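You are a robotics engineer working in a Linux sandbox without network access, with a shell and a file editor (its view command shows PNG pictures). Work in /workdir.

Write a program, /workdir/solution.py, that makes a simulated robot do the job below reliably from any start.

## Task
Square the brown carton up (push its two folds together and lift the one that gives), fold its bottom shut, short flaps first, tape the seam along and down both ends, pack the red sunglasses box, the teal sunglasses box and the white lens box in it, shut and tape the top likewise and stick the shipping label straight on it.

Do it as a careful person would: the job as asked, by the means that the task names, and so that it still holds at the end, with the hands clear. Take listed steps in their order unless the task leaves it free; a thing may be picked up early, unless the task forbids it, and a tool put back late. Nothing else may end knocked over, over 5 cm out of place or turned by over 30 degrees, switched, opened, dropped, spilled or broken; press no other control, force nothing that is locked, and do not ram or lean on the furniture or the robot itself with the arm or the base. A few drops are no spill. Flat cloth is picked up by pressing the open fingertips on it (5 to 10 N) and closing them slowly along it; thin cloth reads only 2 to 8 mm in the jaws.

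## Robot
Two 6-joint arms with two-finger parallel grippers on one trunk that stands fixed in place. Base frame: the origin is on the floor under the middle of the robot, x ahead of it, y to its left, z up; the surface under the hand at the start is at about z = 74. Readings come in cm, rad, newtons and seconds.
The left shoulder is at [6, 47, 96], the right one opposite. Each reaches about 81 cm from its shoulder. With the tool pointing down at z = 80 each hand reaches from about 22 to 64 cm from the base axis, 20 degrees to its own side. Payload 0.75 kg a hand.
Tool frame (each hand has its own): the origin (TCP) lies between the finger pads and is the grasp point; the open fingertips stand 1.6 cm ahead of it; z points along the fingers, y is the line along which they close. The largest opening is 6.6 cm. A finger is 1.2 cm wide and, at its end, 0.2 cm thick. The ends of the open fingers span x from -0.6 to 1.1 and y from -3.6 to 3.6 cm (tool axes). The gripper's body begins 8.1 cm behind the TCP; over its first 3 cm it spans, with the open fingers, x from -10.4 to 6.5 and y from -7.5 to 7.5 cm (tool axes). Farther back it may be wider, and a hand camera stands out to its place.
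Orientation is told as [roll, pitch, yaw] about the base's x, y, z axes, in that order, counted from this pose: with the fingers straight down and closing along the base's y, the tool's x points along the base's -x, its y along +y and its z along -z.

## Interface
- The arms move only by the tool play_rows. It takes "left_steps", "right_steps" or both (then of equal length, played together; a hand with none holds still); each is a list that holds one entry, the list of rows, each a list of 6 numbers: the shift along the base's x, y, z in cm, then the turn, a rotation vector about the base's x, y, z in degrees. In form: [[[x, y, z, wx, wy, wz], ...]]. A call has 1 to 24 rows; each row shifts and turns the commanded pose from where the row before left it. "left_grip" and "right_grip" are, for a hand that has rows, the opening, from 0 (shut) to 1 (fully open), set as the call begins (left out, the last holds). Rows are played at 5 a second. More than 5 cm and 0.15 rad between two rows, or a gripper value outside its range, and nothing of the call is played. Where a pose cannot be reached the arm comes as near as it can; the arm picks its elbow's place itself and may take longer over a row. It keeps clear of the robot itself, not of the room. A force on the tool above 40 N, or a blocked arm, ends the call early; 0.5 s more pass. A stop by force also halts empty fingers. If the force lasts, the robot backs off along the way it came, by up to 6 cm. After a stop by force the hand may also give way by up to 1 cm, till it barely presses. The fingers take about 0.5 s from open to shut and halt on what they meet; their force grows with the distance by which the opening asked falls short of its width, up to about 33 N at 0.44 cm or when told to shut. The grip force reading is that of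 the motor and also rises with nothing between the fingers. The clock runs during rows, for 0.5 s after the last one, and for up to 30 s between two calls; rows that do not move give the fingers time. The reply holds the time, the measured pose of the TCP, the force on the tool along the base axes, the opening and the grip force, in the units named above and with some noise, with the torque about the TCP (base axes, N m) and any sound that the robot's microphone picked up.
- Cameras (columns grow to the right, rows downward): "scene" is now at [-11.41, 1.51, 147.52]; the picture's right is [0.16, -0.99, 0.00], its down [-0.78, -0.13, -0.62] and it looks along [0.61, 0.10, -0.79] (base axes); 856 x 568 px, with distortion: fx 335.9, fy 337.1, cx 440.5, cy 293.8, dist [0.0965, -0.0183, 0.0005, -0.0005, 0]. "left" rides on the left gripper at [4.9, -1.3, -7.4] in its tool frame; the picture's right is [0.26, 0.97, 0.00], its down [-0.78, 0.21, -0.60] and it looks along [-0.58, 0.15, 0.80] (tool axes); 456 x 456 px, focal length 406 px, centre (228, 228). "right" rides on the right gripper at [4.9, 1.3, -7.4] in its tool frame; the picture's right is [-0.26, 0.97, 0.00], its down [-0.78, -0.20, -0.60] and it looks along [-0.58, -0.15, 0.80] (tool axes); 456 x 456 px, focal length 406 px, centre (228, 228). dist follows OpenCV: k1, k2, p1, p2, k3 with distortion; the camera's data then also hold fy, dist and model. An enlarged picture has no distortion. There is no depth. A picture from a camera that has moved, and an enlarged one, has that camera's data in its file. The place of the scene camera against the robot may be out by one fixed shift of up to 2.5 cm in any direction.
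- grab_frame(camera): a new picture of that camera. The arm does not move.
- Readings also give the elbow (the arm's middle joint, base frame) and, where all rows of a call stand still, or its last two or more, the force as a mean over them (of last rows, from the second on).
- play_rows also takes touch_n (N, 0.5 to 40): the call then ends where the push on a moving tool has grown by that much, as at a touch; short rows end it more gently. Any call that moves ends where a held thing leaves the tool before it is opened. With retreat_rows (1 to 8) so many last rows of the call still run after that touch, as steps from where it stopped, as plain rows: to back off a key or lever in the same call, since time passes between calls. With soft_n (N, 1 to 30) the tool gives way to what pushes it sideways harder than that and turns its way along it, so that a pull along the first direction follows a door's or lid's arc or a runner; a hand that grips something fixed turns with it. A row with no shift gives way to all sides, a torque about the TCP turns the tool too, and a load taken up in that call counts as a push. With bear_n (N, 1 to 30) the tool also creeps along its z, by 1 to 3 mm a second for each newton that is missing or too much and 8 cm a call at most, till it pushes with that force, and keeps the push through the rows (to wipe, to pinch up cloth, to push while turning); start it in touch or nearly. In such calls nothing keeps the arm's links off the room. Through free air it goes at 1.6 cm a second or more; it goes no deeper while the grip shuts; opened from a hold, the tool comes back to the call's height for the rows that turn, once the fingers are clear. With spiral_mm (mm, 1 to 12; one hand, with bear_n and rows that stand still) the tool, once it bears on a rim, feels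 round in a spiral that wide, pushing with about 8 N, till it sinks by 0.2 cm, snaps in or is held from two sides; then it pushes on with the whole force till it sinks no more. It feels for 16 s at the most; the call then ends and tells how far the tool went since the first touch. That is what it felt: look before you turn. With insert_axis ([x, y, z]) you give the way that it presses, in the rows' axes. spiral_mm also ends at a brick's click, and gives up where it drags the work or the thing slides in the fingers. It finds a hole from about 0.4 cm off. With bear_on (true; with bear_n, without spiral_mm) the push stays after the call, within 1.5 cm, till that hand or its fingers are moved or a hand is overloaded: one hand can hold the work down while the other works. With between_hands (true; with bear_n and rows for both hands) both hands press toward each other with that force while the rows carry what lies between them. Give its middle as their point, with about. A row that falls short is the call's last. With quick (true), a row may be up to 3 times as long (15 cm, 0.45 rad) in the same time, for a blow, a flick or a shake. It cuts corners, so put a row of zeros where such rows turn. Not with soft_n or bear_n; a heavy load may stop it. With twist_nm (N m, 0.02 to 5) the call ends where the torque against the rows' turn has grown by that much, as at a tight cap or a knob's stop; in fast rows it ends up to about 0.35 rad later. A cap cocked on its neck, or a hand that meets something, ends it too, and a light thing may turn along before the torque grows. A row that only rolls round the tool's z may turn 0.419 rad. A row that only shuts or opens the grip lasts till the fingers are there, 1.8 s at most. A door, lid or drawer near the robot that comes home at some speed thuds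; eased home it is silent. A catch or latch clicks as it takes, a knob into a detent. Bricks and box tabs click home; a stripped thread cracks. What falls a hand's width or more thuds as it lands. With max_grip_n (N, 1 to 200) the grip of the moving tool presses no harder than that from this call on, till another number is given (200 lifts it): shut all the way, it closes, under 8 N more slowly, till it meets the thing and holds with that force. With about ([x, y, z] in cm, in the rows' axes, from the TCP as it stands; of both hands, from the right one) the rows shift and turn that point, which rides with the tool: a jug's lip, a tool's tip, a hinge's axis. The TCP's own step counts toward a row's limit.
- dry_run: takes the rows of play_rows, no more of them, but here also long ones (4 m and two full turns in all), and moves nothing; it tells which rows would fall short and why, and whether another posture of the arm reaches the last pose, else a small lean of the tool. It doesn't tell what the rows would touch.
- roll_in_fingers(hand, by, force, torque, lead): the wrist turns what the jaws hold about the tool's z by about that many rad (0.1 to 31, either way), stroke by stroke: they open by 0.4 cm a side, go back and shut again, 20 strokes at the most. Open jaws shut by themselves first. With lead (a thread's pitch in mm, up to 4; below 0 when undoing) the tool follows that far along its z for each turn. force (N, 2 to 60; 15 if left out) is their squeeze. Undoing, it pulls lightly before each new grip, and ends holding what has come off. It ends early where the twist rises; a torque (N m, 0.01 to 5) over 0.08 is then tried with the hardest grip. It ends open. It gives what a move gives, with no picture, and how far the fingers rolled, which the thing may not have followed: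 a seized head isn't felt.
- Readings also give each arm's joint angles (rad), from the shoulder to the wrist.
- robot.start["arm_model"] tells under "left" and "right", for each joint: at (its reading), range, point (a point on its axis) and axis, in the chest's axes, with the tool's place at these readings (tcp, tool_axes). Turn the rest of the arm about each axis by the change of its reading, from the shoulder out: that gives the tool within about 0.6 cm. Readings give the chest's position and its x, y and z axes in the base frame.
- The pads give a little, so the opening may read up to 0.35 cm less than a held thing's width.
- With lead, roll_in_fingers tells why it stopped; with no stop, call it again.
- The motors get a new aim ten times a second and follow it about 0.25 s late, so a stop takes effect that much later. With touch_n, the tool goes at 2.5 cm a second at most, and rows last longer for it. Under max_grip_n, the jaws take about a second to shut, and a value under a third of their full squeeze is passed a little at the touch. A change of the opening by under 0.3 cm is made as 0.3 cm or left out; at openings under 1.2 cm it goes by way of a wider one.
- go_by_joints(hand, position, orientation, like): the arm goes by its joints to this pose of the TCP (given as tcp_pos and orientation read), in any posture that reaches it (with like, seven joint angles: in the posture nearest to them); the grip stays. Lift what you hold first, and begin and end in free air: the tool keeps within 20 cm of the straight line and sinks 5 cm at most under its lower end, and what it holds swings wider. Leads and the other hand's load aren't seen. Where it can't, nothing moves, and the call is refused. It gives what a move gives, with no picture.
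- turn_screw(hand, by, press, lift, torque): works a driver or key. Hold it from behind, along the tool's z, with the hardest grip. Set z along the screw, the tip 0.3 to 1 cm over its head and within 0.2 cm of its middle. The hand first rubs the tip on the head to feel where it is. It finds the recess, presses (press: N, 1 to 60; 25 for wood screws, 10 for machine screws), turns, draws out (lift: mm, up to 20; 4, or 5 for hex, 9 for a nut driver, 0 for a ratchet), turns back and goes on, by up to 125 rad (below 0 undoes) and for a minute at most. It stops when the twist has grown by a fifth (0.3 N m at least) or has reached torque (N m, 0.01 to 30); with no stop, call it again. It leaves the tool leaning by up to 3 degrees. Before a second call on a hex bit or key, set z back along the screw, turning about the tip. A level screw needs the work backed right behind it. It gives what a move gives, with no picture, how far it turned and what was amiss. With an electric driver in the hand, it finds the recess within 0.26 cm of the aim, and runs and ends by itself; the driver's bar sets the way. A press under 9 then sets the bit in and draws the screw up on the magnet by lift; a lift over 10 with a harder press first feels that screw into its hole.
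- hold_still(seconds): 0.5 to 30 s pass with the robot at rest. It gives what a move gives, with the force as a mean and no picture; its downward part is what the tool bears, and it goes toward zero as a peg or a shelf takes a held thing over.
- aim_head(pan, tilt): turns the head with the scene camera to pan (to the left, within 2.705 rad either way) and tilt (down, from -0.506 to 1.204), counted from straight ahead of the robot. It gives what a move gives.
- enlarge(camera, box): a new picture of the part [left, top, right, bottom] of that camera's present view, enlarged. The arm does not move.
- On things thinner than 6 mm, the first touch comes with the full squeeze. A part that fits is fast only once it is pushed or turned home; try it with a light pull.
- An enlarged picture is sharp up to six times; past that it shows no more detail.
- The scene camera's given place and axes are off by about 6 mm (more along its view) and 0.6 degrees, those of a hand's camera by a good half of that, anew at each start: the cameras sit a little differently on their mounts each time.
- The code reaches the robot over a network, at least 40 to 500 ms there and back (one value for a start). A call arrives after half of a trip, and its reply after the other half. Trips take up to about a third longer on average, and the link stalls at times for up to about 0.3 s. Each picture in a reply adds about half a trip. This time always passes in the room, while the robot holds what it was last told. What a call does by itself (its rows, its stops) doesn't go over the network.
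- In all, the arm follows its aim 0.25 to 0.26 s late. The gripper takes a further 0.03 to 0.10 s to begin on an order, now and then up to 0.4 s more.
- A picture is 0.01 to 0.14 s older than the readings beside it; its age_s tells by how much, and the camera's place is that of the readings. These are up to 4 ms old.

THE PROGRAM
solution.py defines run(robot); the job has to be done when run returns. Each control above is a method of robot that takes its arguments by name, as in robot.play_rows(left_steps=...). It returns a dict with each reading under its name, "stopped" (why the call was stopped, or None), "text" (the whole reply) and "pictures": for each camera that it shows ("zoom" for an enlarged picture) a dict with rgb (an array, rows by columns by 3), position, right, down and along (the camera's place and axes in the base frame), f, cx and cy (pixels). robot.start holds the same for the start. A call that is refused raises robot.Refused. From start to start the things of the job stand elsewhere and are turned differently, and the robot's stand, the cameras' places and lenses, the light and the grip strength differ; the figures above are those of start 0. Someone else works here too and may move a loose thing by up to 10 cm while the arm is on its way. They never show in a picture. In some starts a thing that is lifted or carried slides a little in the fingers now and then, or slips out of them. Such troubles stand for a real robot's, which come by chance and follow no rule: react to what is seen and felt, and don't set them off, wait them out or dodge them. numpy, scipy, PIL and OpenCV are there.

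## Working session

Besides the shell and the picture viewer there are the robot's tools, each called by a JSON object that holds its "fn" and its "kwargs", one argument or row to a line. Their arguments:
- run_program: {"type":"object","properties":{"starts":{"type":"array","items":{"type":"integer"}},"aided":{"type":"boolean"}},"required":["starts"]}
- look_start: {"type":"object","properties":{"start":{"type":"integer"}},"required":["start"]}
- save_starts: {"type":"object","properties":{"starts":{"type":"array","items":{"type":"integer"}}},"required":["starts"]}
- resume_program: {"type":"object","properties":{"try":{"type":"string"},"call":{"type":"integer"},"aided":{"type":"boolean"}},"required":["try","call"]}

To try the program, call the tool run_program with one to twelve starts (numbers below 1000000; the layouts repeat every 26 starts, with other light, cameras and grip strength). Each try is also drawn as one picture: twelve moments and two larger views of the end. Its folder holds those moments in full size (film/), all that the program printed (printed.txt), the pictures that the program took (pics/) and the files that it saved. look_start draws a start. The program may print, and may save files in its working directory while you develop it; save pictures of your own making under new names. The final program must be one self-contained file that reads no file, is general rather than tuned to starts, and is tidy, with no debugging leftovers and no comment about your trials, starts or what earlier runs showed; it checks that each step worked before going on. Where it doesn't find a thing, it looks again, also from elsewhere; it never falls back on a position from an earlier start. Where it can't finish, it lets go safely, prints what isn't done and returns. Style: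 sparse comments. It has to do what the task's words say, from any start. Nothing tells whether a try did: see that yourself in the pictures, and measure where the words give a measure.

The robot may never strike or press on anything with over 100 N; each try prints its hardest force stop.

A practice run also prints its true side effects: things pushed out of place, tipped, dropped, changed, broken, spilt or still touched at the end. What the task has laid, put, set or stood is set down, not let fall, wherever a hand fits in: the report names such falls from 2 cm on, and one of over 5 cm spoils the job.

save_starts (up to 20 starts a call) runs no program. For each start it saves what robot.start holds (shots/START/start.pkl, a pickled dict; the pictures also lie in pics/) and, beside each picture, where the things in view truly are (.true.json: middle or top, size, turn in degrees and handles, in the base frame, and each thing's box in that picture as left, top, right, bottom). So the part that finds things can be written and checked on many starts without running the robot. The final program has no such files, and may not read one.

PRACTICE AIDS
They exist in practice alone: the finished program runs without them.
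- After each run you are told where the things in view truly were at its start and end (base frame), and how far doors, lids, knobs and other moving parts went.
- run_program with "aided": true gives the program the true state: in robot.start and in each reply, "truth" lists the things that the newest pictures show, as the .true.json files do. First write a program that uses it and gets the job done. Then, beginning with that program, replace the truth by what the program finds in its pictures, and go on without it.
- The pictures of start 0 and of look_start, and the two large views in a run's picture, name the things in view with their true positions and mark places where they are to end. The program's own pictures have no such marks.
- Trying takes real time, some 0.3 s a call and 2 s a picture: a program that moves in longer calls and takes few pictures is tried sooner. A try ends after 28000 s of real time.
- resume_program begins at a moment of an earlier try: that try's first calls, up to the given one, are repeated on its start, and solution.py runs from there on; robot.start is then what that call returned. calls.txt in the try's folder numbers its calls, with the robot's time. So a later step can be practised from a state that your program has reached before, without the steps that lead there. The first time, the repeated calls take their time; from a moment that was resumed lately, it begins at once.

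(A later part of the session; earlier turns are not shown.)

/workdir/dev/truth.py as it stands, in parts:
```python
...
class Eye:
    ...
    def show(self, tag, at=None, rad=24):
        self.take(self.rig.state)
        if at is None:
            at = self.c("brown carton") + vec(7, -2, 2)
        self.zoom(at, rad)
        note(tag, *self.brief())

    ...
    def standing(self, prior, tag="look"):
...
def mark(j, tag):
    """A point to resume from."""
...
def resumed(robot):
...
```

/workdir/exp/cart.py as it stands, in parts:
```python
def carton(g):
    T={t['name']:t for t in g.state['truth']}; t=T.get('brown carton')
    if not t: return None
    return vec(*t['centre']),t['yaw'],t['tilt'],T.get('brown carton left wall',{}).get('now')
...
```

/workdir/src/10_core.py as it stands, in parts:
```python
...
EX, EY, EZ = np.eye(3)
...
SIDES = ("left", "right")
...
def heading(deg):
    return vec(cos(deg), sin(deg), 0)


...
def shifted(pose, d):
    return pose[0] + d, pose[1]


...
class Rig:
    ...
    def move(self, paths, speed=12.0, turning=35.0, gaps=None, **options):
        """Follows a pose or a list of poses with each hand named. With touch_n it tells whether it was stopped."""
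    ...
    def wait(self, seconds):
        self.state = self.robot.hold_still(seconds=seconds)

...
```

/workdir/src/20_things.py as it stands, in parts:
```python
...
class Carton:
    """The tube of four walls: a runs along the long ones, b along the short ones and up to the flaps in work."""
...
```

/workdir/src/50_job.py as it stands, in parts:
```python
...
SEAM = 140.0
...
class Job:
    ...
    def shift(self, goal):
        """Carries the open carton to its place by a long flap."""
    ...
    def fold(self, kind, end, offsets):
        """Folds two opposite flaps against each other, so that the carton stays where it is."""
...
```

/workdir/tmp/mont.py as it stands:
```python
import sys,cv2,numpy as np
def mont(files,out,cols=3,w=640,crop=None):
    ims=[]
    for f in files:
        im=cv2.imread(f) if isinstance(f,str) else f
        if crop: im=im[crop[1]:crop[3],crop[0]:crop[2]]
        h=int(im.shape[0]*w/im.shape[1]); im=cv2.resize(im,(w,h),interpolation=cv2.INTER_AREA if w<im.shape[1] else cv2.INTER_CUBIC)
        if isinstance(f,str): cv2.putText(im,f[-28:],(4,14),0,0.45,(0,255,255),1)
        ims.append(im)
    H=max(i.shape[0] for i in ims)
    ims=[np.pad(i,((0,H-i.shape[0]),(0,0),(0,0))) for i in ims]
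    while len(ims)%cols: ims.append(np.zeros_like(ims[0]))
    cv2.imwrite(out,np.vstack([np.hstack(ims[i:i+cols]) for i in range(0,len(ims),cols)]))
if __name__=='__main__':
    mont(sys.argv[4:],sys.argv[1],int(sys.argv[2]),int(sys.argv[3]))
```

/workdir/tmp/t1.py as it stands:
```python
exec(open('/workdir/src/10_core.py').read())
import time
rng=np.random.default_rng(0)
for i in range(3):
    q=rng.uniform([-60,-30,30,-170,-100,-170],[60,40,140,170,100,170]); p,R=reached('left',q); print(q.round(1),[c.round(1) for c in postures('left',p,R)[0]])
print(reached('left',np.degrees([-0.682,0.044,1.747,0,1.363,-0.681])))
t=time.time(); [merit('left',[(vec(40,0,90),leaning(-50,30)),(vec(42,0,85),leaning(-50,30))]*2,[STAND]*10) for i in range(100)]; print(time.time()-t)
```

```bash
cd /workdir && cat dev/truth.py dev/t1.py dev/t2.py b.sh lg.sh sh.sh && cat exp/gunlib.py && ls runs | tail -8
```

```text
np.set_printoptions(suppress=True, precision=2, linewidth=200)


def note(*a):
    print("  ", *a)


class Eye:
    def __init__(self, rig):
        self.rig, self.T, self.cam = rig, {}, None
        self.take(rig.state)

    def take(self, r):
        self.T.update({t["name"].replace("brown carton ", ""): t for t in r.get("truth", [])})
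        return r

    def scene(self):
        self.cam = self.take(self.rig.robot.grab_frame(camera="scene"))["pictures"]["scene"]

    def zoom(self, P, rad):
        if self.cam is None:
            self.scene()
        c = self.cam
        d = np.array(P) - c["position"]
        z = d @ c["along"]
        x, y = d @ c["right"] / z, d @ c["down"] / z
        q = x * x + y * y
        k = 1 + c["dist"][0] * q + c["dist"][1] * q * q
        u, v, r = c["cx"] + c["f"] * x * k, c["cy"] + c["f"] * y * k, rad * c["f"] / z
        return self.take(self.rig.robot.enlarge(camera="scene", box=[int(max(0, u - 1.5 * r)), int(max(0, v - r)), int(min(856, u + 1.5 * r)), int(min(568, v + r))]))["pictures"]["zoom"]

    def angles(self):
        self.take(self.rig.state)
        return self.brief()

    def brief(self):
        t = self.T.get("brown carton", {})
        return {k.replace("bottom flap", "B").replace("top flap", "T").replace(" ", ""): round(v["now"]) for k, v in sorted(self.T.items())
                if "now" in v and abs(v["now"]) >= 2 and k not in ("back wall", "right wall")}, t.get("centre"), t.get("yaw"), t.get("tilt")

    def show(self, tag, at=None, rad=24):
        self.take(self.rig.state)
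        if at is None:
            at = self.c("brown carton") + vec(7, -2, 2)
        self.zoom(at, rad)
        note(tag, *self.brief())

    def c(self, k):
        return vec(*self.T[k]["centre"]) if k in self.T else vec(42, -15, 80)

    def survey(self):
        self.scene()
        names = {"red sunglasses box": "red", "teal sunglasses box": "teal", "white lens box": "white", "red tape gun": "gun", "label feeder": "feeder"}
        return {v: Item(self.c(k), self.T[k]["yaw"], self.T[k]["size"]) for k, v in names.items() if k in self.T}

    def box(self, name, prior, side):
        self.take(self.rig.state)
        t = self.T[[k for k in self.T if k.startswith(name) and k.endswith("box")][0]]
        return Item(t["centre"], prior.yaw + wrap(t["yaw"] - prior.yaw, 180), prior.size)

    def lying(self, prior=None):
        self.scene()
        t = self.T["left wall"]
        yaw = azimuth(t["axis"]) + 90
        b = cos(t["now"]) * heading(yaw) + sin(t["now"]) * EZ
        return Carton.lying(self.c("back wall") - 17 * b, wrap(yaw), t["now"])

    def standing(self, prior, tag="look"):
        self.T = {}
        self.scene()
        self.show(tag, prior.middle + 3 * EZ)
        corner = [t["now"] if n != "back wall" else 180 - t["now"] for n, t in self.T.items() if n.endswith(" wall")][0]
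        front = self.T["brown carton"]
        end = "bottom" if [t["axis"][2] for n, t in self.T.items() if n.endswith(" wall")][0] > 0 else "top"
        a = heading(front["yaw"])
        b = heading(front["yaw"] + (corner if end == "bottom" else -corner))
        middle = self.c("brown carton") + 8.6 * b
        names = dict(zip(FLAPS, ("left", "right", "front", "back")))
        if a @ prior.a < 0:
            a, names["short", -1], names["short", 1] = -a, "right", "left"
        if np.cross(a, b)[2] < 0:
            b, names["long", -1], names["long", 1] = -b, "back", "front"
        return Carton(level(middle, prior.middle[2]), a, EZ, wrap(azimuth(b) - azimuth(a)),
                      {f: self.T.get("%s %s flap" % (n, end), {"now": prior.flaps[f]})["now"] for f, n in names.items()})


EDGES = {0: (24, 51), 1: (22.5, 38), 2: (23, 34), 3: (19, 36.5), 4: (18, 28), 5: (29, 45), 6: (18, 43), 7: (24.5, 44), 8: (21, 28), 9: (18, 39), 10: (25, 34.5), 11: (25, 36), 12: (21, 29)}
MIDS = {0: (44, -10), 1: (37, -21), 2: (50, -28), 3: (35, -28), 4: (40, -32), 5: (50, -14), 6: (33, -16), 7: (42, -17), 8: (36, -26), 9: (33, -22), 10: (45, -24), 11: (51, -25), 12: (45, -35)}


def setup(robot, k=None):
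    j = Job(robot if type(robot).__name__ == 'Fake' else Logged(robot))
    j.items = j.eye.survey()
    if k is None:
        j.near, j.edge = 22, 30
        j.rest()
        j.items = j.eye.survey()
        j.carton = j.eye.lying()
        k = min(MIDS, key=lambda k: norm(j.carton.middle[:2] - MIDS[k]))
    j.near, j.edge = EDGES[k]
    print("layout", k, list(j.items))
    return j


class Logged:
    """Writes every call to log.txt."""
    def __init__(self, robot):
        self.r, self.start, self.Refused, self.n, self.f, self.rig = robot, robot.start, robot.Refused, 0, open("log.txt", "w"), None

    def __getattr__(self, name):
        def call(**kw):
            s = getattr(self.r, name)(**kw)
            self.n += 1
            line = "%d %s %s" % (self.n, name[:5], {k: (round(v, 2) if isinstance(v, float) else v) for k, v in kw.items() if "steps" not in k and k not in ("position", "orientation", "like", "box")} or "")
            for side in SIDES:
                if side + "_steps" in kw or kw.get("hand") == side or name == "hold_still":
                    R = Rotation.from_euler("xyz", s[side + "_orientation"]).as_matrix() @ DOWN
                    d = np.sum(kw.get(side + "_steps", [[[0] * 6]])[0], 0)
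                    line += " %s d%s tip%s F%s g%.1f" % (side[0].upper(), np.round(d[:3], 1), np.round(vec(*s[side + "_tcp_pos"]) + 1.6 * R[:, 2], 1), np.round(s[side + "_wrist_force"]), s[side + "_finger_gap"])
            self.f.write(line + (" STOP " + str(s["stopped"]) if s.get("stopped") else "") + " " + str(s.get("sound", "") or "") + "\n")
            self.f.flush()
            return s
        return call


def mark(j, tag):
    """A point to resume from."""
    import pickle
    def flat(o):
        return ("obj", type(o).__name__, o.__dict__) if isinstance(o, (Item, Carton)) else {k: flat(v) for k, v in o.items()} if isinstance(o, dict) else o
    n = j.rig.robot.n + globals().get("BASE", 0)
    keep = {"job": flat({k: v for k, v in j.__dict__.items() if k not in ("rig", "eye")}), "aim": j.rig.aim, "lost": j.rig.lost, "n": n,
            "eye": flat({k: v for k, v in j.eye.__dict__.items() if k in ("T", "shift", "mounts", "view")})}
    pickle.dump(keep, open("mark_%s.pkl" % tag, "wb"))
    print("MARK", tag, n)
    j.rig.robot.f.write("MARK %s\n" % tag)


def resumed(robot):
    import pickle, base64
    global BASE
    def back(o):
        if isinstance(o, tuple) and len(o) == 3 and isinstance(o[0], str) and o[0] == "obj":
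            x = object.__new__(globals()[o[1]]); x.__dict__.update(o[2]); return x
        return {k: back(v) for k, v in o.items()} if isinstance(o, dict) else o
    keep = pickle.loads(base64.b64decode(STATE))
    j = Job(Logged(robot))
    j.__dict__.update(back(keep["job"])); j.eye.__dict__.update(back(keep["eye"]))
    j.rig.aim, j.rig.lost, BASE = keep["aim"], keep["lost"], keep["n"]
    return j


def run(robot):
    j = setup(robot)
    goal = j.flat_spot(); print(j.carton.middle, j.carton.yaw, "->", goal.centre, goal.yaw)
    j.make_room(goal); j.rest("left"); mark(j, "room")
    if norm(level(goal.centre - j.carton.middle, 0)) > 1:
        j.shift_flat(goal); j.carton = j.eye.lying(); print("shifted", j.carton.middle, j.carton.yaw)
    mark(j, "flat")
    j.open_up(0.42); j.carton = j.eye.lying(); j.eye.show("lying")
    j.rest("left"); mark(j, "lying")
    j.stand_up()
    j.rest(); j.carton = j.eye.standing(j.carton); mark(j, "standing")


def run(robot):
    j = resumed(robot); g = j.rig
    j.open_up(0.33); j.carton = j.eye.lying(); mark(j, "lying")
    assert j.carton.corner > 10
    j.stand_up()
    j.carton = j.eye.standing(j.carton); mark(j, "standing")
    assert abs(j.carton.corner - 90) < 20
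    j.shift(Carton(j.place, heading(SEAM)))
    j.carton = j.eye.standing(j.carton); mark(j, "placed"); print(j.carton.middle, j.carton.yaw, j.carton.corner)
    off = np.clip((90 - j.carton.corner) / 10, -1, 1)
    pose = j.fold("short", 98, [(0, -off, off)])
    g.wait(10); j.eye.show("held"); mark(j, "short")
    g.move({s: [pose[s](70), pose[s](45, 4, 1), shifted(pose[s](10, 4, 1), 6 * EZ)] for s in SIDES}, speed=6)
    j.carton = j.eye.standing(j.carton); mark(j, "shorts")
    pose = j.fold("long", 100, [(0, -4, 1), (0.2, -5, 3), (0.4, -6, 4)])
#!/bin/bash
# b.sh [-r run mark] files...
cd /workdir
if [ "$1" = "-r" ]; then f=$(ls -d runs/$2*|tail -1)/mark_$3.pkl; shift 3; fi
cat src/[0-9]*.py $@ > solution.py
if [ -n "$f" ]; then echo "STATE = '$(base64 -w0 $f)'" >> solution.py; python3 -c "import pickle;print('resume','$f'.split('/')[1],pickle.load(open('$f','rb'))['n'])"; fi
python3 -m py_compile solution.py
#!/bin/bash
# lg.sh from to [run]
cd /workdir; d=${3:+$(ls -d runs/$3*|tail -1)}; d=${d:-$(ls -d runs/*|tail -1)}
sed -n "$1,$2p" $d/log.txt | sed 's/  */ /g; s/\[ /[/g; s/\. / /g; s/\.\]/]/g; s/ \]/]/g; s/play_ //' | cut -c1-230
#!/bin/bash
# sh.sh pattern cols width [run]
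cd /workdir; d=${4:+$(ls -d runs/$4*|tail -1)}; d=${d:-$(ls -d runs/*|tail -1)}
python3 tmp/mont.py tmp/m.png $2 $3 $(ls $d/pics/*.png | grep -v /000_ | grep -E "$1")
GRIP_P=vec(-4.2,-1.7,-0.8); GRIP_R=leaning(0,42); ROLLER=vec(14.2,-5.1,0)
def gun_axes(travel,elev):
    X=heading(travel); c,s=np.cos(np.radians(elev)),np.sin(np.radians(elev))
    return np.column_stack([-(X*c+EZ*s),EZ*c-X*s,np.cross(EZ,X)])
def gun_pose(roller,travel,elev):
    A=gun_axes(travel,elev)
    return np.array(roller,float)+A@(GRIP_P-ROLLER),A@GRIP_R
def roller_of(g):
    p,R=g.pose('right'); A=R@GRIP_R.T
    return p+A@(ROLLER-GRIP_P)
def take_gun(g,G,yaw):
    A=turn(EZ,yaw); H=G+A@GRIP_P; R=A@GRIP_R
    g.move(right=(H+10*EZ,R),grips={'right':.65}); g.move(right=(H,None),speed=6); g.settle('right',H); g.show('at','r')
    g.move(right=(g.aim['right'][0],None),grips={'right':0})
    g.move(right=(H+20*EZ,None),speed=8); g.show('up','r')
def gun_truth(g):
    t={x['name']:x for x in g.state.get('truth',[])}.get('red tape gun') or g.truth.get('red tape gun')
    if not t: return None
    c=vec(*t['centre']); h=vec(*t['handles'][0]); A0=g.pose('right')[1]@GRIP_R.T
    def res(w):
        A=from_rotvec(w)@A0
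        return np.r_[(A@vec(-9.4,-1.75,0)+c-h)/.05,wrap(azimuth(A[:,0])-t['yaw'])*np.hypot(*A[:2,0])/.4,(np.degrees(np.arccos(A[2,2]))-t['tilt'])/.4,w/20]
    w=least_squares(res,np.zeros(3)).x; A=from_rotvec(w)@A0
    print('   gun err(gunframe)',A0.T@w,'roller',c+A@ROLLER,'read',roller_of(g),'axis',A[:,2],'M',g.state['right_moment'])
    return c,A
035_start5
036_start5
037_start1
038_start1
039_start1
040_start1
041_start1
042_start1
```

View /workdir/start0/pics/000_scene.png

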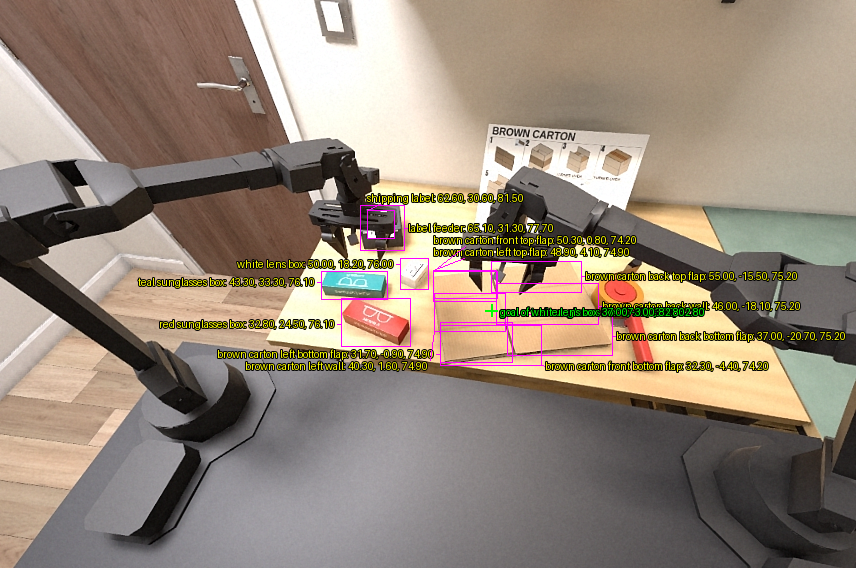

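```bash
cd /workdir && cat > dev/t3.py <<'EOF'


def run(robot):
    j = resumed(robot); g = j.rig
    j.carton = j.eye.standing(j.carton)
    print(j.carton.middle, j.carton.yaw, j.carton.corner, j.place)
    j.shift(Carton(j.place, heading(SEAM)))
    j.carton = j.eye.standing(j.carton); mark(j, "placed"); print(j.carton.middle, j.carton.yaw, j.carton.corner)
    off = np.clip((90 - j.carton.corner) / 10, -1, 1)
    pose = j.fold("short", 98, [(0, -off, off)])
    g.wait(10); j.eye.show("held"); mark(j, "short")
    g.move({s: [pose[s](70), pose[s](45, 4, 1), shifted(pose[s](10, 4, 1), 6 * EZ)] for s in SIDES}, speed=6)
    j.carton = j.eye.standing(j.carton); mark(j, "shorts")
    pose = j.fold("long", 100, [(0, -4, 1), (0.2, -5, 3), (0.4, -6, 4)])
    mark(j, "longs")
EOF
./b.sh -r 040 standing dev/truth.py dev/t3.py
```

```text
resume 040_start1 71
```

{"fn": "resume_program", "kwargs": {
  "try": "040_start1",
  "call": 71,
  "aided": true
}}

```text
start 1: the program crashed; ended at 231 s after 39 calls; force stops 0; side effects: parcel back bottom is still touched; parcel front bottom is still touched; picture: runs/043_start1/film.png
truly, at the start (base frame, cm): brown carton middle [34.7, -12.3, 74.2], turned -76.0 degrees; red sunglasses box middle [41.1, 8.3, 76.1], turned 13.0 degrees; brown carton inside top [30.4, -13.4, 82.8], turned -76.0 degrees; teal sunglasses box middle [43.6, 19.9, 76.1], turned 9.0 degrees; white lens box middle [59.5, 5.6, 76.0], turned -164.0 degrees; shipping label middle [58.3, 22.5, 81.5], turned -93.0 degrees; brown carton left wall middle [33.9, -8.9, 74.9], turned to 2.0 degrees (shut 90.0, open 0.0); brown carton left bottom flap middle [25.2, -11.1, 74.9], turned to 0.0 degrees (shut 90.0, open 0.0); brown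 carton front bottom flap middle [25.6, -14.6, 74.2], turned to 0.0 degrees (shut 90.0, open 0.0); brown carton left top flap middle [42.6, -6.7, 74.9], turned to 0.0 degrees (shut 90.0, open 0.0); brown carton back wall middle [39.0, -28.7, 75.2], turned to 178.0 degrees (shut 90.0, open 0.0); brown carton back bottom flap middle [29.9, -31.1, 75.2], turned to 0.0 degrees (shut 90.0, open 0.0); brown carton front top flap middle [43.8, -10.0, 74.2], turned to 0.0 degrees (shut 90.0, open 0.0); brown carton back top flap middle [48.1, -26.4, 75.2], turned to 0.0 degrees (shut 90.0, open 0.0); label feeder middle [60.9, 22.4, 77.7], turned -93.0 degrees
truly, at the end (base frame, cm): brown carton middle [36.9, -15.2, 87.6], turned -34.0 degrees; red sunglasses box middle [34.4, 28.0, 76.1], turned 16.0 degrees; teal sunglasses box middle [43.6, 19.9, 76.1], turned 9.0 degrees; white lens box middle [59.5, 5.6, 76.0], turned -164.0 degrees; shipping label middle [58.3, 22.5, 81.5], turned -93.0 degrees; brown carton front bottom flap middle [36.5, -15.7, 97.0], turned to -9.1 degrees (shut 90.0, open 0.0); brown carton back bottom flap middle [50.0, -3.2, 97.0], turned to -4.6 degrees (shut 90.0, open 0.0); brown carton left bottom flap middle [35.1, -4.5, 95.7], turned to 39.5 degrees (shut 90.0, open 0.0); brown carton back wall middle [49.8, -3.5, 87.6], turned to 103.9 degrees (shut 90.0, open 0.0); brown carton right bottom flap middle [52.1, -14.8, 96.2], turned to 26.4 degrees (shut 90.0, open 0.0); brown carton left wall middle [33.3, -2.4, 87.6], turned to 76.1 degrees (shut 90.0, open 0.0); brown carton right wall middle [53.4, -16.2, 87.6], turned to 76.1 degrees (shut 90.0, open 0.0); brown carton front top flap middle [36.9, -15.2, 78.3], turned to -0.8 degrees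 (shut 90.0, open 0.0); brown carton back top flap middle [49.7, -3.6, 78.3], turned to 1.6 degrees (shut 90.0, open 0.0); brown carton left top flap middle [33.3, -2.4, 78.7], turned to -0.9 degrees (shut 90.0, open 0.0); brown carton right top flap middle [53.4, -16.3, 78.7], turned to -0.8 degrees (shut 90.0, open 0.0)
truly, parts that move: brown carton left wall turns from 90 (shut) to 0 (open) degrees: 2 at the start, 2 to 123.5 on the way, 76.1 at the end; brown carton left bottom flap turns from 90 (shut) to 0 (open) degrees: 0 at the start, -4.1 to 68.8 on the way, 39.5 at the end; brown carton front bottom flap turns from 90 (shut) to 0 (open) degrees: 0 at the start, -21.2 to 1.9 on the way, -9.1 at the end; brown carton left top flap turns from 90 (shut) to 0 (open) degrees: 0 at the start, -1 to 0 on the way, -0.9 at the end; brown carton back wall turns from 90 (shut) to 0 (open) degrees: 178 at the start, 56.5 to 178 on the way, 103.9 at the end; brown carton back bottom flap turns from 90 (shut) to 0 (open) degrees: 0 at the start, -8.1 to 11 on the way, -4.6 at the end; brown carton front top flap turns from 90 (shut) to 0 (open) degrees: 0 at the start, -6.6 to 1.4 on the way, -0.8 at the end; brown carton back top flap turns from 90 (shut) to 0 (open) degrees: 0 at the start, -5 to 5.7 on the way, 1.6 at the end
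   look {} [32.8, -11.7, 87.6] -85.0 90
[ 41.4  -11.97  87.6 ] -85.0 83.19999999999999 [ 41. -12.   0.]
   plan right 2.0 
   carried {'leftwall': 81} [33.8, -18.4, 89.1] -38.0 94
   look {'leftwall': 81} [34.2, -18.0, 87.6] -38.0 90
MARK placed 84
[ 40.48 -12.12  87.6 ] -38.0 81.10000000000002
   fold [(np.float64(1.16), (20, -10, 1)), (np.float64(0.73), (20, 10, 1))]
   fold 0.3 {'leftB': 20, 'leftwall': 80, 'rightB': 11} [34.3, -18.5, 87.6] -36.0 90
   fold 0.6 {'backB': -5, 'frontB': -7, 'leftB': 45, 'leftwall': 80, 'rightB': 37} [34.3, -18.5, 87.6] -36.0 90
   fold 0.8 {'backB': -7, 'frontB': -12, 'leftB': 56, 'leftwall': 80, 'rightB': 44} [34.3, -18.5, 87.6] -36.0 90
   fold 1.0 {'backB': -8, 'frontB': -19, 'leftB': 67, 'leftwall': 80, 'rightB': 47} [34.4, -18.3, 87.6] -36.0 90
   held {'backB': -8, 'frontB': -21, 'leftB': 69, 'leftwall': 80, 'rightB': 49} [34.5, -18.3, 87.6] -36.0 90
MARK short 98
   look {'frontB': -9, 'leftB': 40, 'leftwall': 84, 'rightB': 26} [34.0, -17.8, 87.6] -36.0 90
MARK shorts 101
   fold [(np.float64(1.16), (20, 30, -1)), (2.0, (30, -20, -1))]
   fold 0.3 {'frontB': -4, 'leftB': 39, 'leftwall': 81, 'rightB': 26} [34.8, -16.8, 87.6] -35.0 90
   fold 0.6 {'backB': -3, 'backT': 6, 'frontB': -7, 'frontT': -7, 'leftB': 39, 'leftwall': 79, 'rightB': 26} [36.4, -15.7, 87.6] -36.0 90
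Traceback (most recent call last):
  File "solution.py", line 954, in run
    pose = j.fold("long", 100, [(0, -4, 1), (0.2, -5, 3), (0.4, -6, 4)])
  File "solution.py", line 785, in fold
    rig.move({s: [pose[s](start[s] + (end - start[s]) * t) for t in np.linspace(last, part, 4)[1:]] for s in SIDES}, speed=3.5)
    ~~~~~~~~^^^^^^^^^^^^^^^^^^^^^^^^^^^^^^^^^^^^^^^^^^^^^^^^^^^^^^^^^^^^^^^^^^^^^^^^^^^^^^^^^^^^^^^^^^^^^^^^^^^^^^^^^^^^^^^^^^^
  File "solution.py", line 269, in move
    raise Trouble(self.state["stopped"] or "a pose is out of reach")
<run_path>.Trouble: stopped in row 3 (left hand): the arm was blocked (hand on something outside); the commanded pose is now the measured one
```

```bash
cd /workdir && ./sh.sh zoom 4 400 && ./lg.sh 14 40
```

```text
MARK placed
14 {'left_grip': 0.91} L d[3.4 -56.7 -1.9] tip[31.1 -4.9 104.5] F[-3 4 -2] g6.0 
15 {'right_grip': 0.91} R d[15.2 -0.7 0.4] tip[50.5 -19 104.7] F[-8 -3 -3] g6.0 
16 L d[0 0 -6] tip[31.3 -5.2 97.2] F[3 -4 2] g6.0 R d[0 0 -6] tip[50.6 -19 97] F[6 2 2] g6.0 
17 {'left_grip': 0.61, 'right_grip': 0.61} L d[0.6 -0.7 -0.3] tip[31.6 -5.8 98.3] F[-2 5 -1] g4.6 R d[-0.6 0.7 -0.3] tip[50 -18.5 96.7] F[6 3 2] g4.0 
18 L d[2 -2.2 -0.5] tip[33 -8.3 98.2] F[-8 10 0] g4.1 R d[-2 2.2 -0.5] tip[48.9 -17.3 96.6] F[9 -2 3] g4.2 
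19 enlar {'camera': 'scene'} 
20 L d[1.4 -1.5 -1.7] tip[34.5 -9.8 96.9] F[-7 11 4] g4.2 R d[-1.4 1.5 -1.7] tip[47.9 -16.2 96] F[10 -5 8] g4.2 
21 enlar {'camera': 'scene'} 
22 L d[0.5 -0.6 -1.7] tip[35 -10.3 96.1] F[-7 11 10] g4.2 R d[-0.5 0.6 -1.6] tip[47.6 -15.9 95.8] F[9 -7 16] g4.2 
23 enlar {'camera': 'scene'} 
24 L d[0.1 -0.1 -1.8] tip[35.5 -10.5 95.3] F[-4 8 20] g4.2 R d[-0.1 0.1 -1.8] tip[47.7 -15.5 95.6] F[6 -9 29] g4.3 
25 enlar {'camera': 'scene'} 
26 hold_ {'seconds': 10} L d[0 0 0] tip[35.6 -10.5 95.1] F[-3 6 16] g4.1 R d[0 0 0] tip[47.5 -15.5 95.6] F[7 -10 25] g4.4 
27 enlar {'camera': 'scene'} 
MARK short
28 L d[-3.9 4.2 11.7] tip[32.2 -6.4 101.8] F[1 -1 -3] g4.0 R d[3.9 -4.2 11.7] tip[49.8 -18.1 104.2] F[-6 -3 -3] g4.0 
29 grab_ {'camera': 'scene'} 
30 enlar {'camera': 'scene'} 
MARK shorts
31 {'left_grip': 0.91} L d[10.1 4 0.3] tip[42.4 -2.9 102.6] F[3 -6 2] g6.0 
32 {'right_grip': 0.91} R d[-14.9 -1.6 0.8] tip[35.4 -19.4 104.7] F[4 1 1] g6.0 
33 L d[0 0 -6] tip[42.2 -2.7 97] F[3 -5 1] g6.0 R d[0 0 -6] tip[35 -19.6 100] F[0 1 1] g6.0 
34 {'left_grip': 0.61, 'right_grip': 0.61} L d[-0.4 -0.9 -0.3] tip[41.8 -3.2 97] F[0 -0 -1] g4.5 R d[0.5 0.9 -0.4] tip[35.2 -18.9 98.9] F[-2 -1 -0] g4.0 
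35 L d[-1.8 -2.5 -0.5] tip[42.6 -3.2 97.4] F[5 20 -2] g4.3 R d[1.9 2.7 -0.2] tip[37.4 -17 99] F[-11 -19 7] g4.2 
36 enlar {'camera': 'scene'} 
37 L d[-1.3 -1.7 -1.8] tip[44.9 -2.7 97.4] F[6 27 8] g4.4 R d[1.4 2 -1.8] tip[38.7 -15.6 97] F[-16 -24 10] g4.3 
```

View /workdir/tmp/m.png

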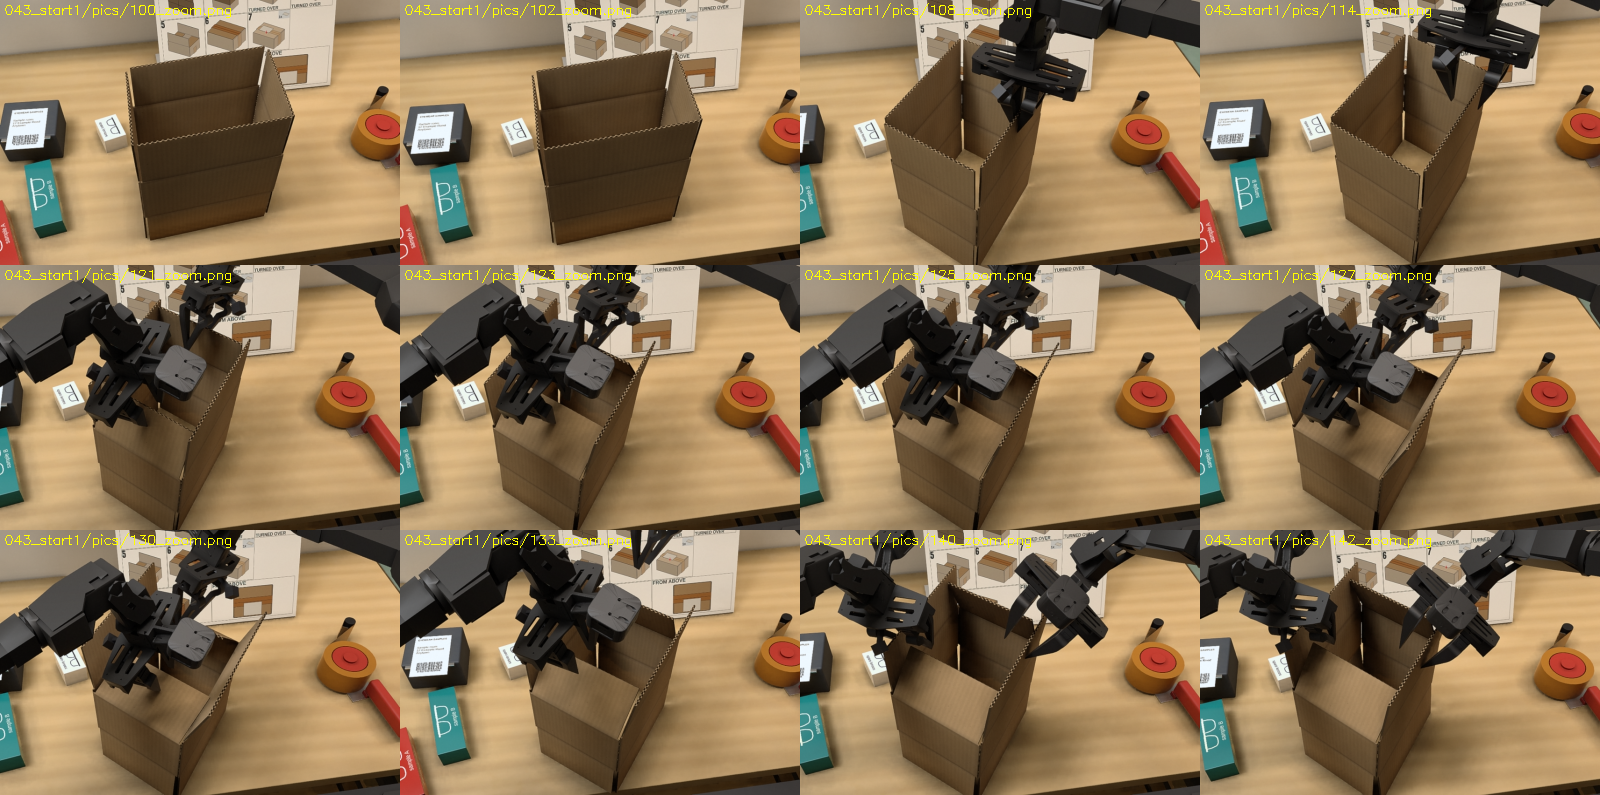

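```bash
cd /workdir
cat exp/e26.py | head -60; echo ------; cat exp/e27.py | head -70
```

```text
def run(robot):
    g=Rig(robot); B=Box(g)
    low={s:g.pose(s) for s in SIDES}; low['left'][0][2]+=.8
    def up(): g.move(**{s:(low[s][0]+9*EZ-2*low[s][1][:,2],None) for s in SIDES},speed=4); B.look('up'); g.wait(10); B.look('+10s')
    def down(dz=0): g.move(**{s:(low[s][0]+dz*EZ,None) for s in SIDES},speed=4); B.look('down')
    g.wait(10); B.look('held 10'); up()
    down(); up()
    down(); g.wait(30); g.wait(30); B.look('held 60'); up()
    down(-1.5); g.show(); up()
------
def run(robot):
    g=Rig(robot); B=Box(g); K=B.model()
    pad_pair(g,B,K,'long',(-1,1),K.walls(),(10,30,50,75,90,100),r=5.5,gap=3,als=(-3,-3),leave=False)
    g.wait(10)
    g.move(**{s:(g.aim[s][0]+7*EZ,None) for s in SIDES},speed=4); B.look('free')
```

```bash
cd /workdir && cat exp/e25.py | head -50; cat runs/034*/printed.txt | cut -c1-220 | tail -20; cat runs/035*/printed.txt | cut -c1-220 | tail -20
```

```text
def run(robot):
    g=Rig(robot); B=Box(g)
    g.move(**{s:(g.aim[s][0]-12*g.aim[s][1][:,2],None) for s in SIDES}); B.look('free')
    K=B.model(); K.corner=90; K.b=heading(K.yaw+90)
    push_pair(g,B,K,'short',(-1,1),K.walls()+[K.flap('long',k) for k in(-1,1)],(75,95,115))
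    K=B.model()
    pad_pair(g,B,K,'long',(-1,1),K.walls(),(20,50,75,90,100),r=5,gap=3,als=(0,0))
   left short 1.08 (0, 20, 225)
   right short 1.66 (0, 20, 225)
   hop left direct -93 options [12, 6]
75 {'leftB': 73, 'leftwall': 89, 'rightB': 77} [ 37.85 -13.6   87.4 ] -91.0 89
 t=160 | l p[38.1 -6.5 95.1] e[ 0.46  0.53 -0.47] r[1.1 0.6 0.3] F[-3.8  9.5  2.2] g0.00 q[ 11.  83. 100.] | r p[ 37.2 -21.6  95.1] e[-0.2   0.03 -0.47] r[ 0.2 -0.8 -0.5] F[-0.5 -4.2  5.7] g0.00 q[ 20.  57. 158.]
95 {'leftB': 102, 'leftT': 2, 'leftwall': 88, 'rightB': 98} [ 37.85 -13.55  87.4 ] -91.0 89
 t=162 | l p[38.1 -6.9 92.5] e[ 0.46  0.41 -1.15] r[1.1 0.6 0.6] F[ 4.  -2.2  5. ] g0.00 q[ 11.  79. 100.] | r p[ 37.3 -21.2  93.4] e[-0.11  0.21 -0.3 ] r[ 0.6 -0.9 -0.6] F[ 2.1 -1.9  5.7] g0.00 q[ 21.  54. 157.]
115 {'leftB': 128, 'leftT': 3, 'leftwall': 88, 'rightB': 118} [ 37.8  -13.35  87.4 ] -92.0 89
 t=164 | l p[37.4 -6.9 89.4] e[-0.25  0.02 -2.4 ] r[ 1.9  1.5 -0.1] F[ 3.8 -7.4  3. ] g0.00 q[12. 74. 98.] | r p[ 37.2 -21.1  91.5] e[-0.26  0.66 -0.34] r[ 1.  -0.9 -0.4] F[0.2 1.9 5.1] g0.00 q[ 23.  50. 155.]
free {'leftB': 68, 'leftwall': 89, 'rightB': 64} [ 37.9  -13.75  87.4 ] -91.0 89
   left long 1.7 (20, 30, 1)
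   right long 1.34 (20, -40, -1)
   hop left direct -7 options [11, -1]
20 {'leftB': 68, 'leftwall': 87, 'rightB': 64} [ 36.45 -13.8   87.45] -90.0 88
50 {'leftB': 68, 'leftwall': 87, 'rightB': 63} [ 34.2 -13.7  87.4] -90.0 88
75 {'leftB': 68, 'leftwall': 87, 'rightB': 63} [ 34.2 -13.7  87.4] -90.0 88
90 {'leftB': 68, 'leftwall': 87, 'rightB': 63} [ 34.2 -13.7  87.4] -90.0 88
100 {'leftB': 68, 'leftwall': 88, 'rightB': 63} [ 34.1  -13.7   87.35] -90.0 88
 t=187 | l p[ 29.4 -13.2 104.7] e[0. 0. 0.] r[0. 0. 0.] F[ 0.1  1.7 -0.1] g2.99 q[ -7.  90. -17.] | r p[ 42.  -15.4  97.3] e[0. 0. 0.] r[0. 0. 0.] F[5.3 1.5 8.3] g2.99 q[46. 75. 97.] left hand out of reach, approached as
free {'leftB': 68, 'leftwall': 88, 'rightB': 63} [ 33.95 -13.8   87.35] -90.0 88
 {'leftB': 128, 'leftT': 3, 'leftwall': 88, 'rightB': 118} [ 37.8  -13.35  87.4 ] -92.0 89
held 10 {'leftB': 127, 'leftT': 3, 'leftwall': 88, 'rightB': 121} [ 37.8  -13.35  87.4 ] -92.0 89
up {'leftB': 76, 'leftwall': 89, 'rightB': 73} [ 37.85 -13.85  87.4 ] -91.0 89
+10s {'leftB': 76, 'leftwall': 89, 'rightB': 73} [ 37.85 -13.85  87.4 ] -91.0 89
down {'leftB': 129, 'leftwall': 88, 'rightB': 97} [ 37.85 -13.75  87.4 ] -91.0 89
up {'leftB': 77, 'leftwall': 88, 'rightB': 73} [ 37.75 -13.4   87.45] -92.0 89
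+10s {'leftB': 77, 'leftwall': 88, 'rightB': 73} [ 37.75 -13.4   87.45] -92.0 89
down {'leftB': 132, 'leftwall': 88, 'rightB': 97} [ 37.75 -13.5   87.4 ] -91.0 89
held 60 {'leftB': 126, 'leftwall': 89, 'rightB': 102} [ 37.7  -13.4   87.45] -92.0 89
up {'leftB': 80, 'leftwall': 89, 'rightB': 73} [ 37.6  -13.3   87.45] -92.0 89
+10s {'leftB': 80, 'leftwall': 89, 'rightB': 73} [ 37.6  -13.3   87.45] -92.0 89
down {'leftB': 132, 'leftT': 4, 'leftwall': 88, 'rightB': 112} [ 37.65 -13.05  87.4 ] -92.0 89
 t=295 | l p[37.4 -6.7 88.7] e[ 0.    0.21 -0.02] r[0.3 0.2 0.5] F[ 3.1 -6.1  8.3] g0.00 q[12. 69. 98.] | r p[ 37.4 -21.3  92.4] e[ 0.28 -0.17  2.42] r[ 1.5 -2.5 -0.4] F[-0.3 -1.   7.3] g0.00 q[ 22.  52. 155.]
up {'leftB': 80, 'leftwall': 88, 'rightB': 73} [ 37.35 -12.65  87.45] -93.0 89
+10s {'leftB': 80, 'leftwall': 88, 'rightB': 73} [ 37.35 -12.65  87.45] -93.0 89
```

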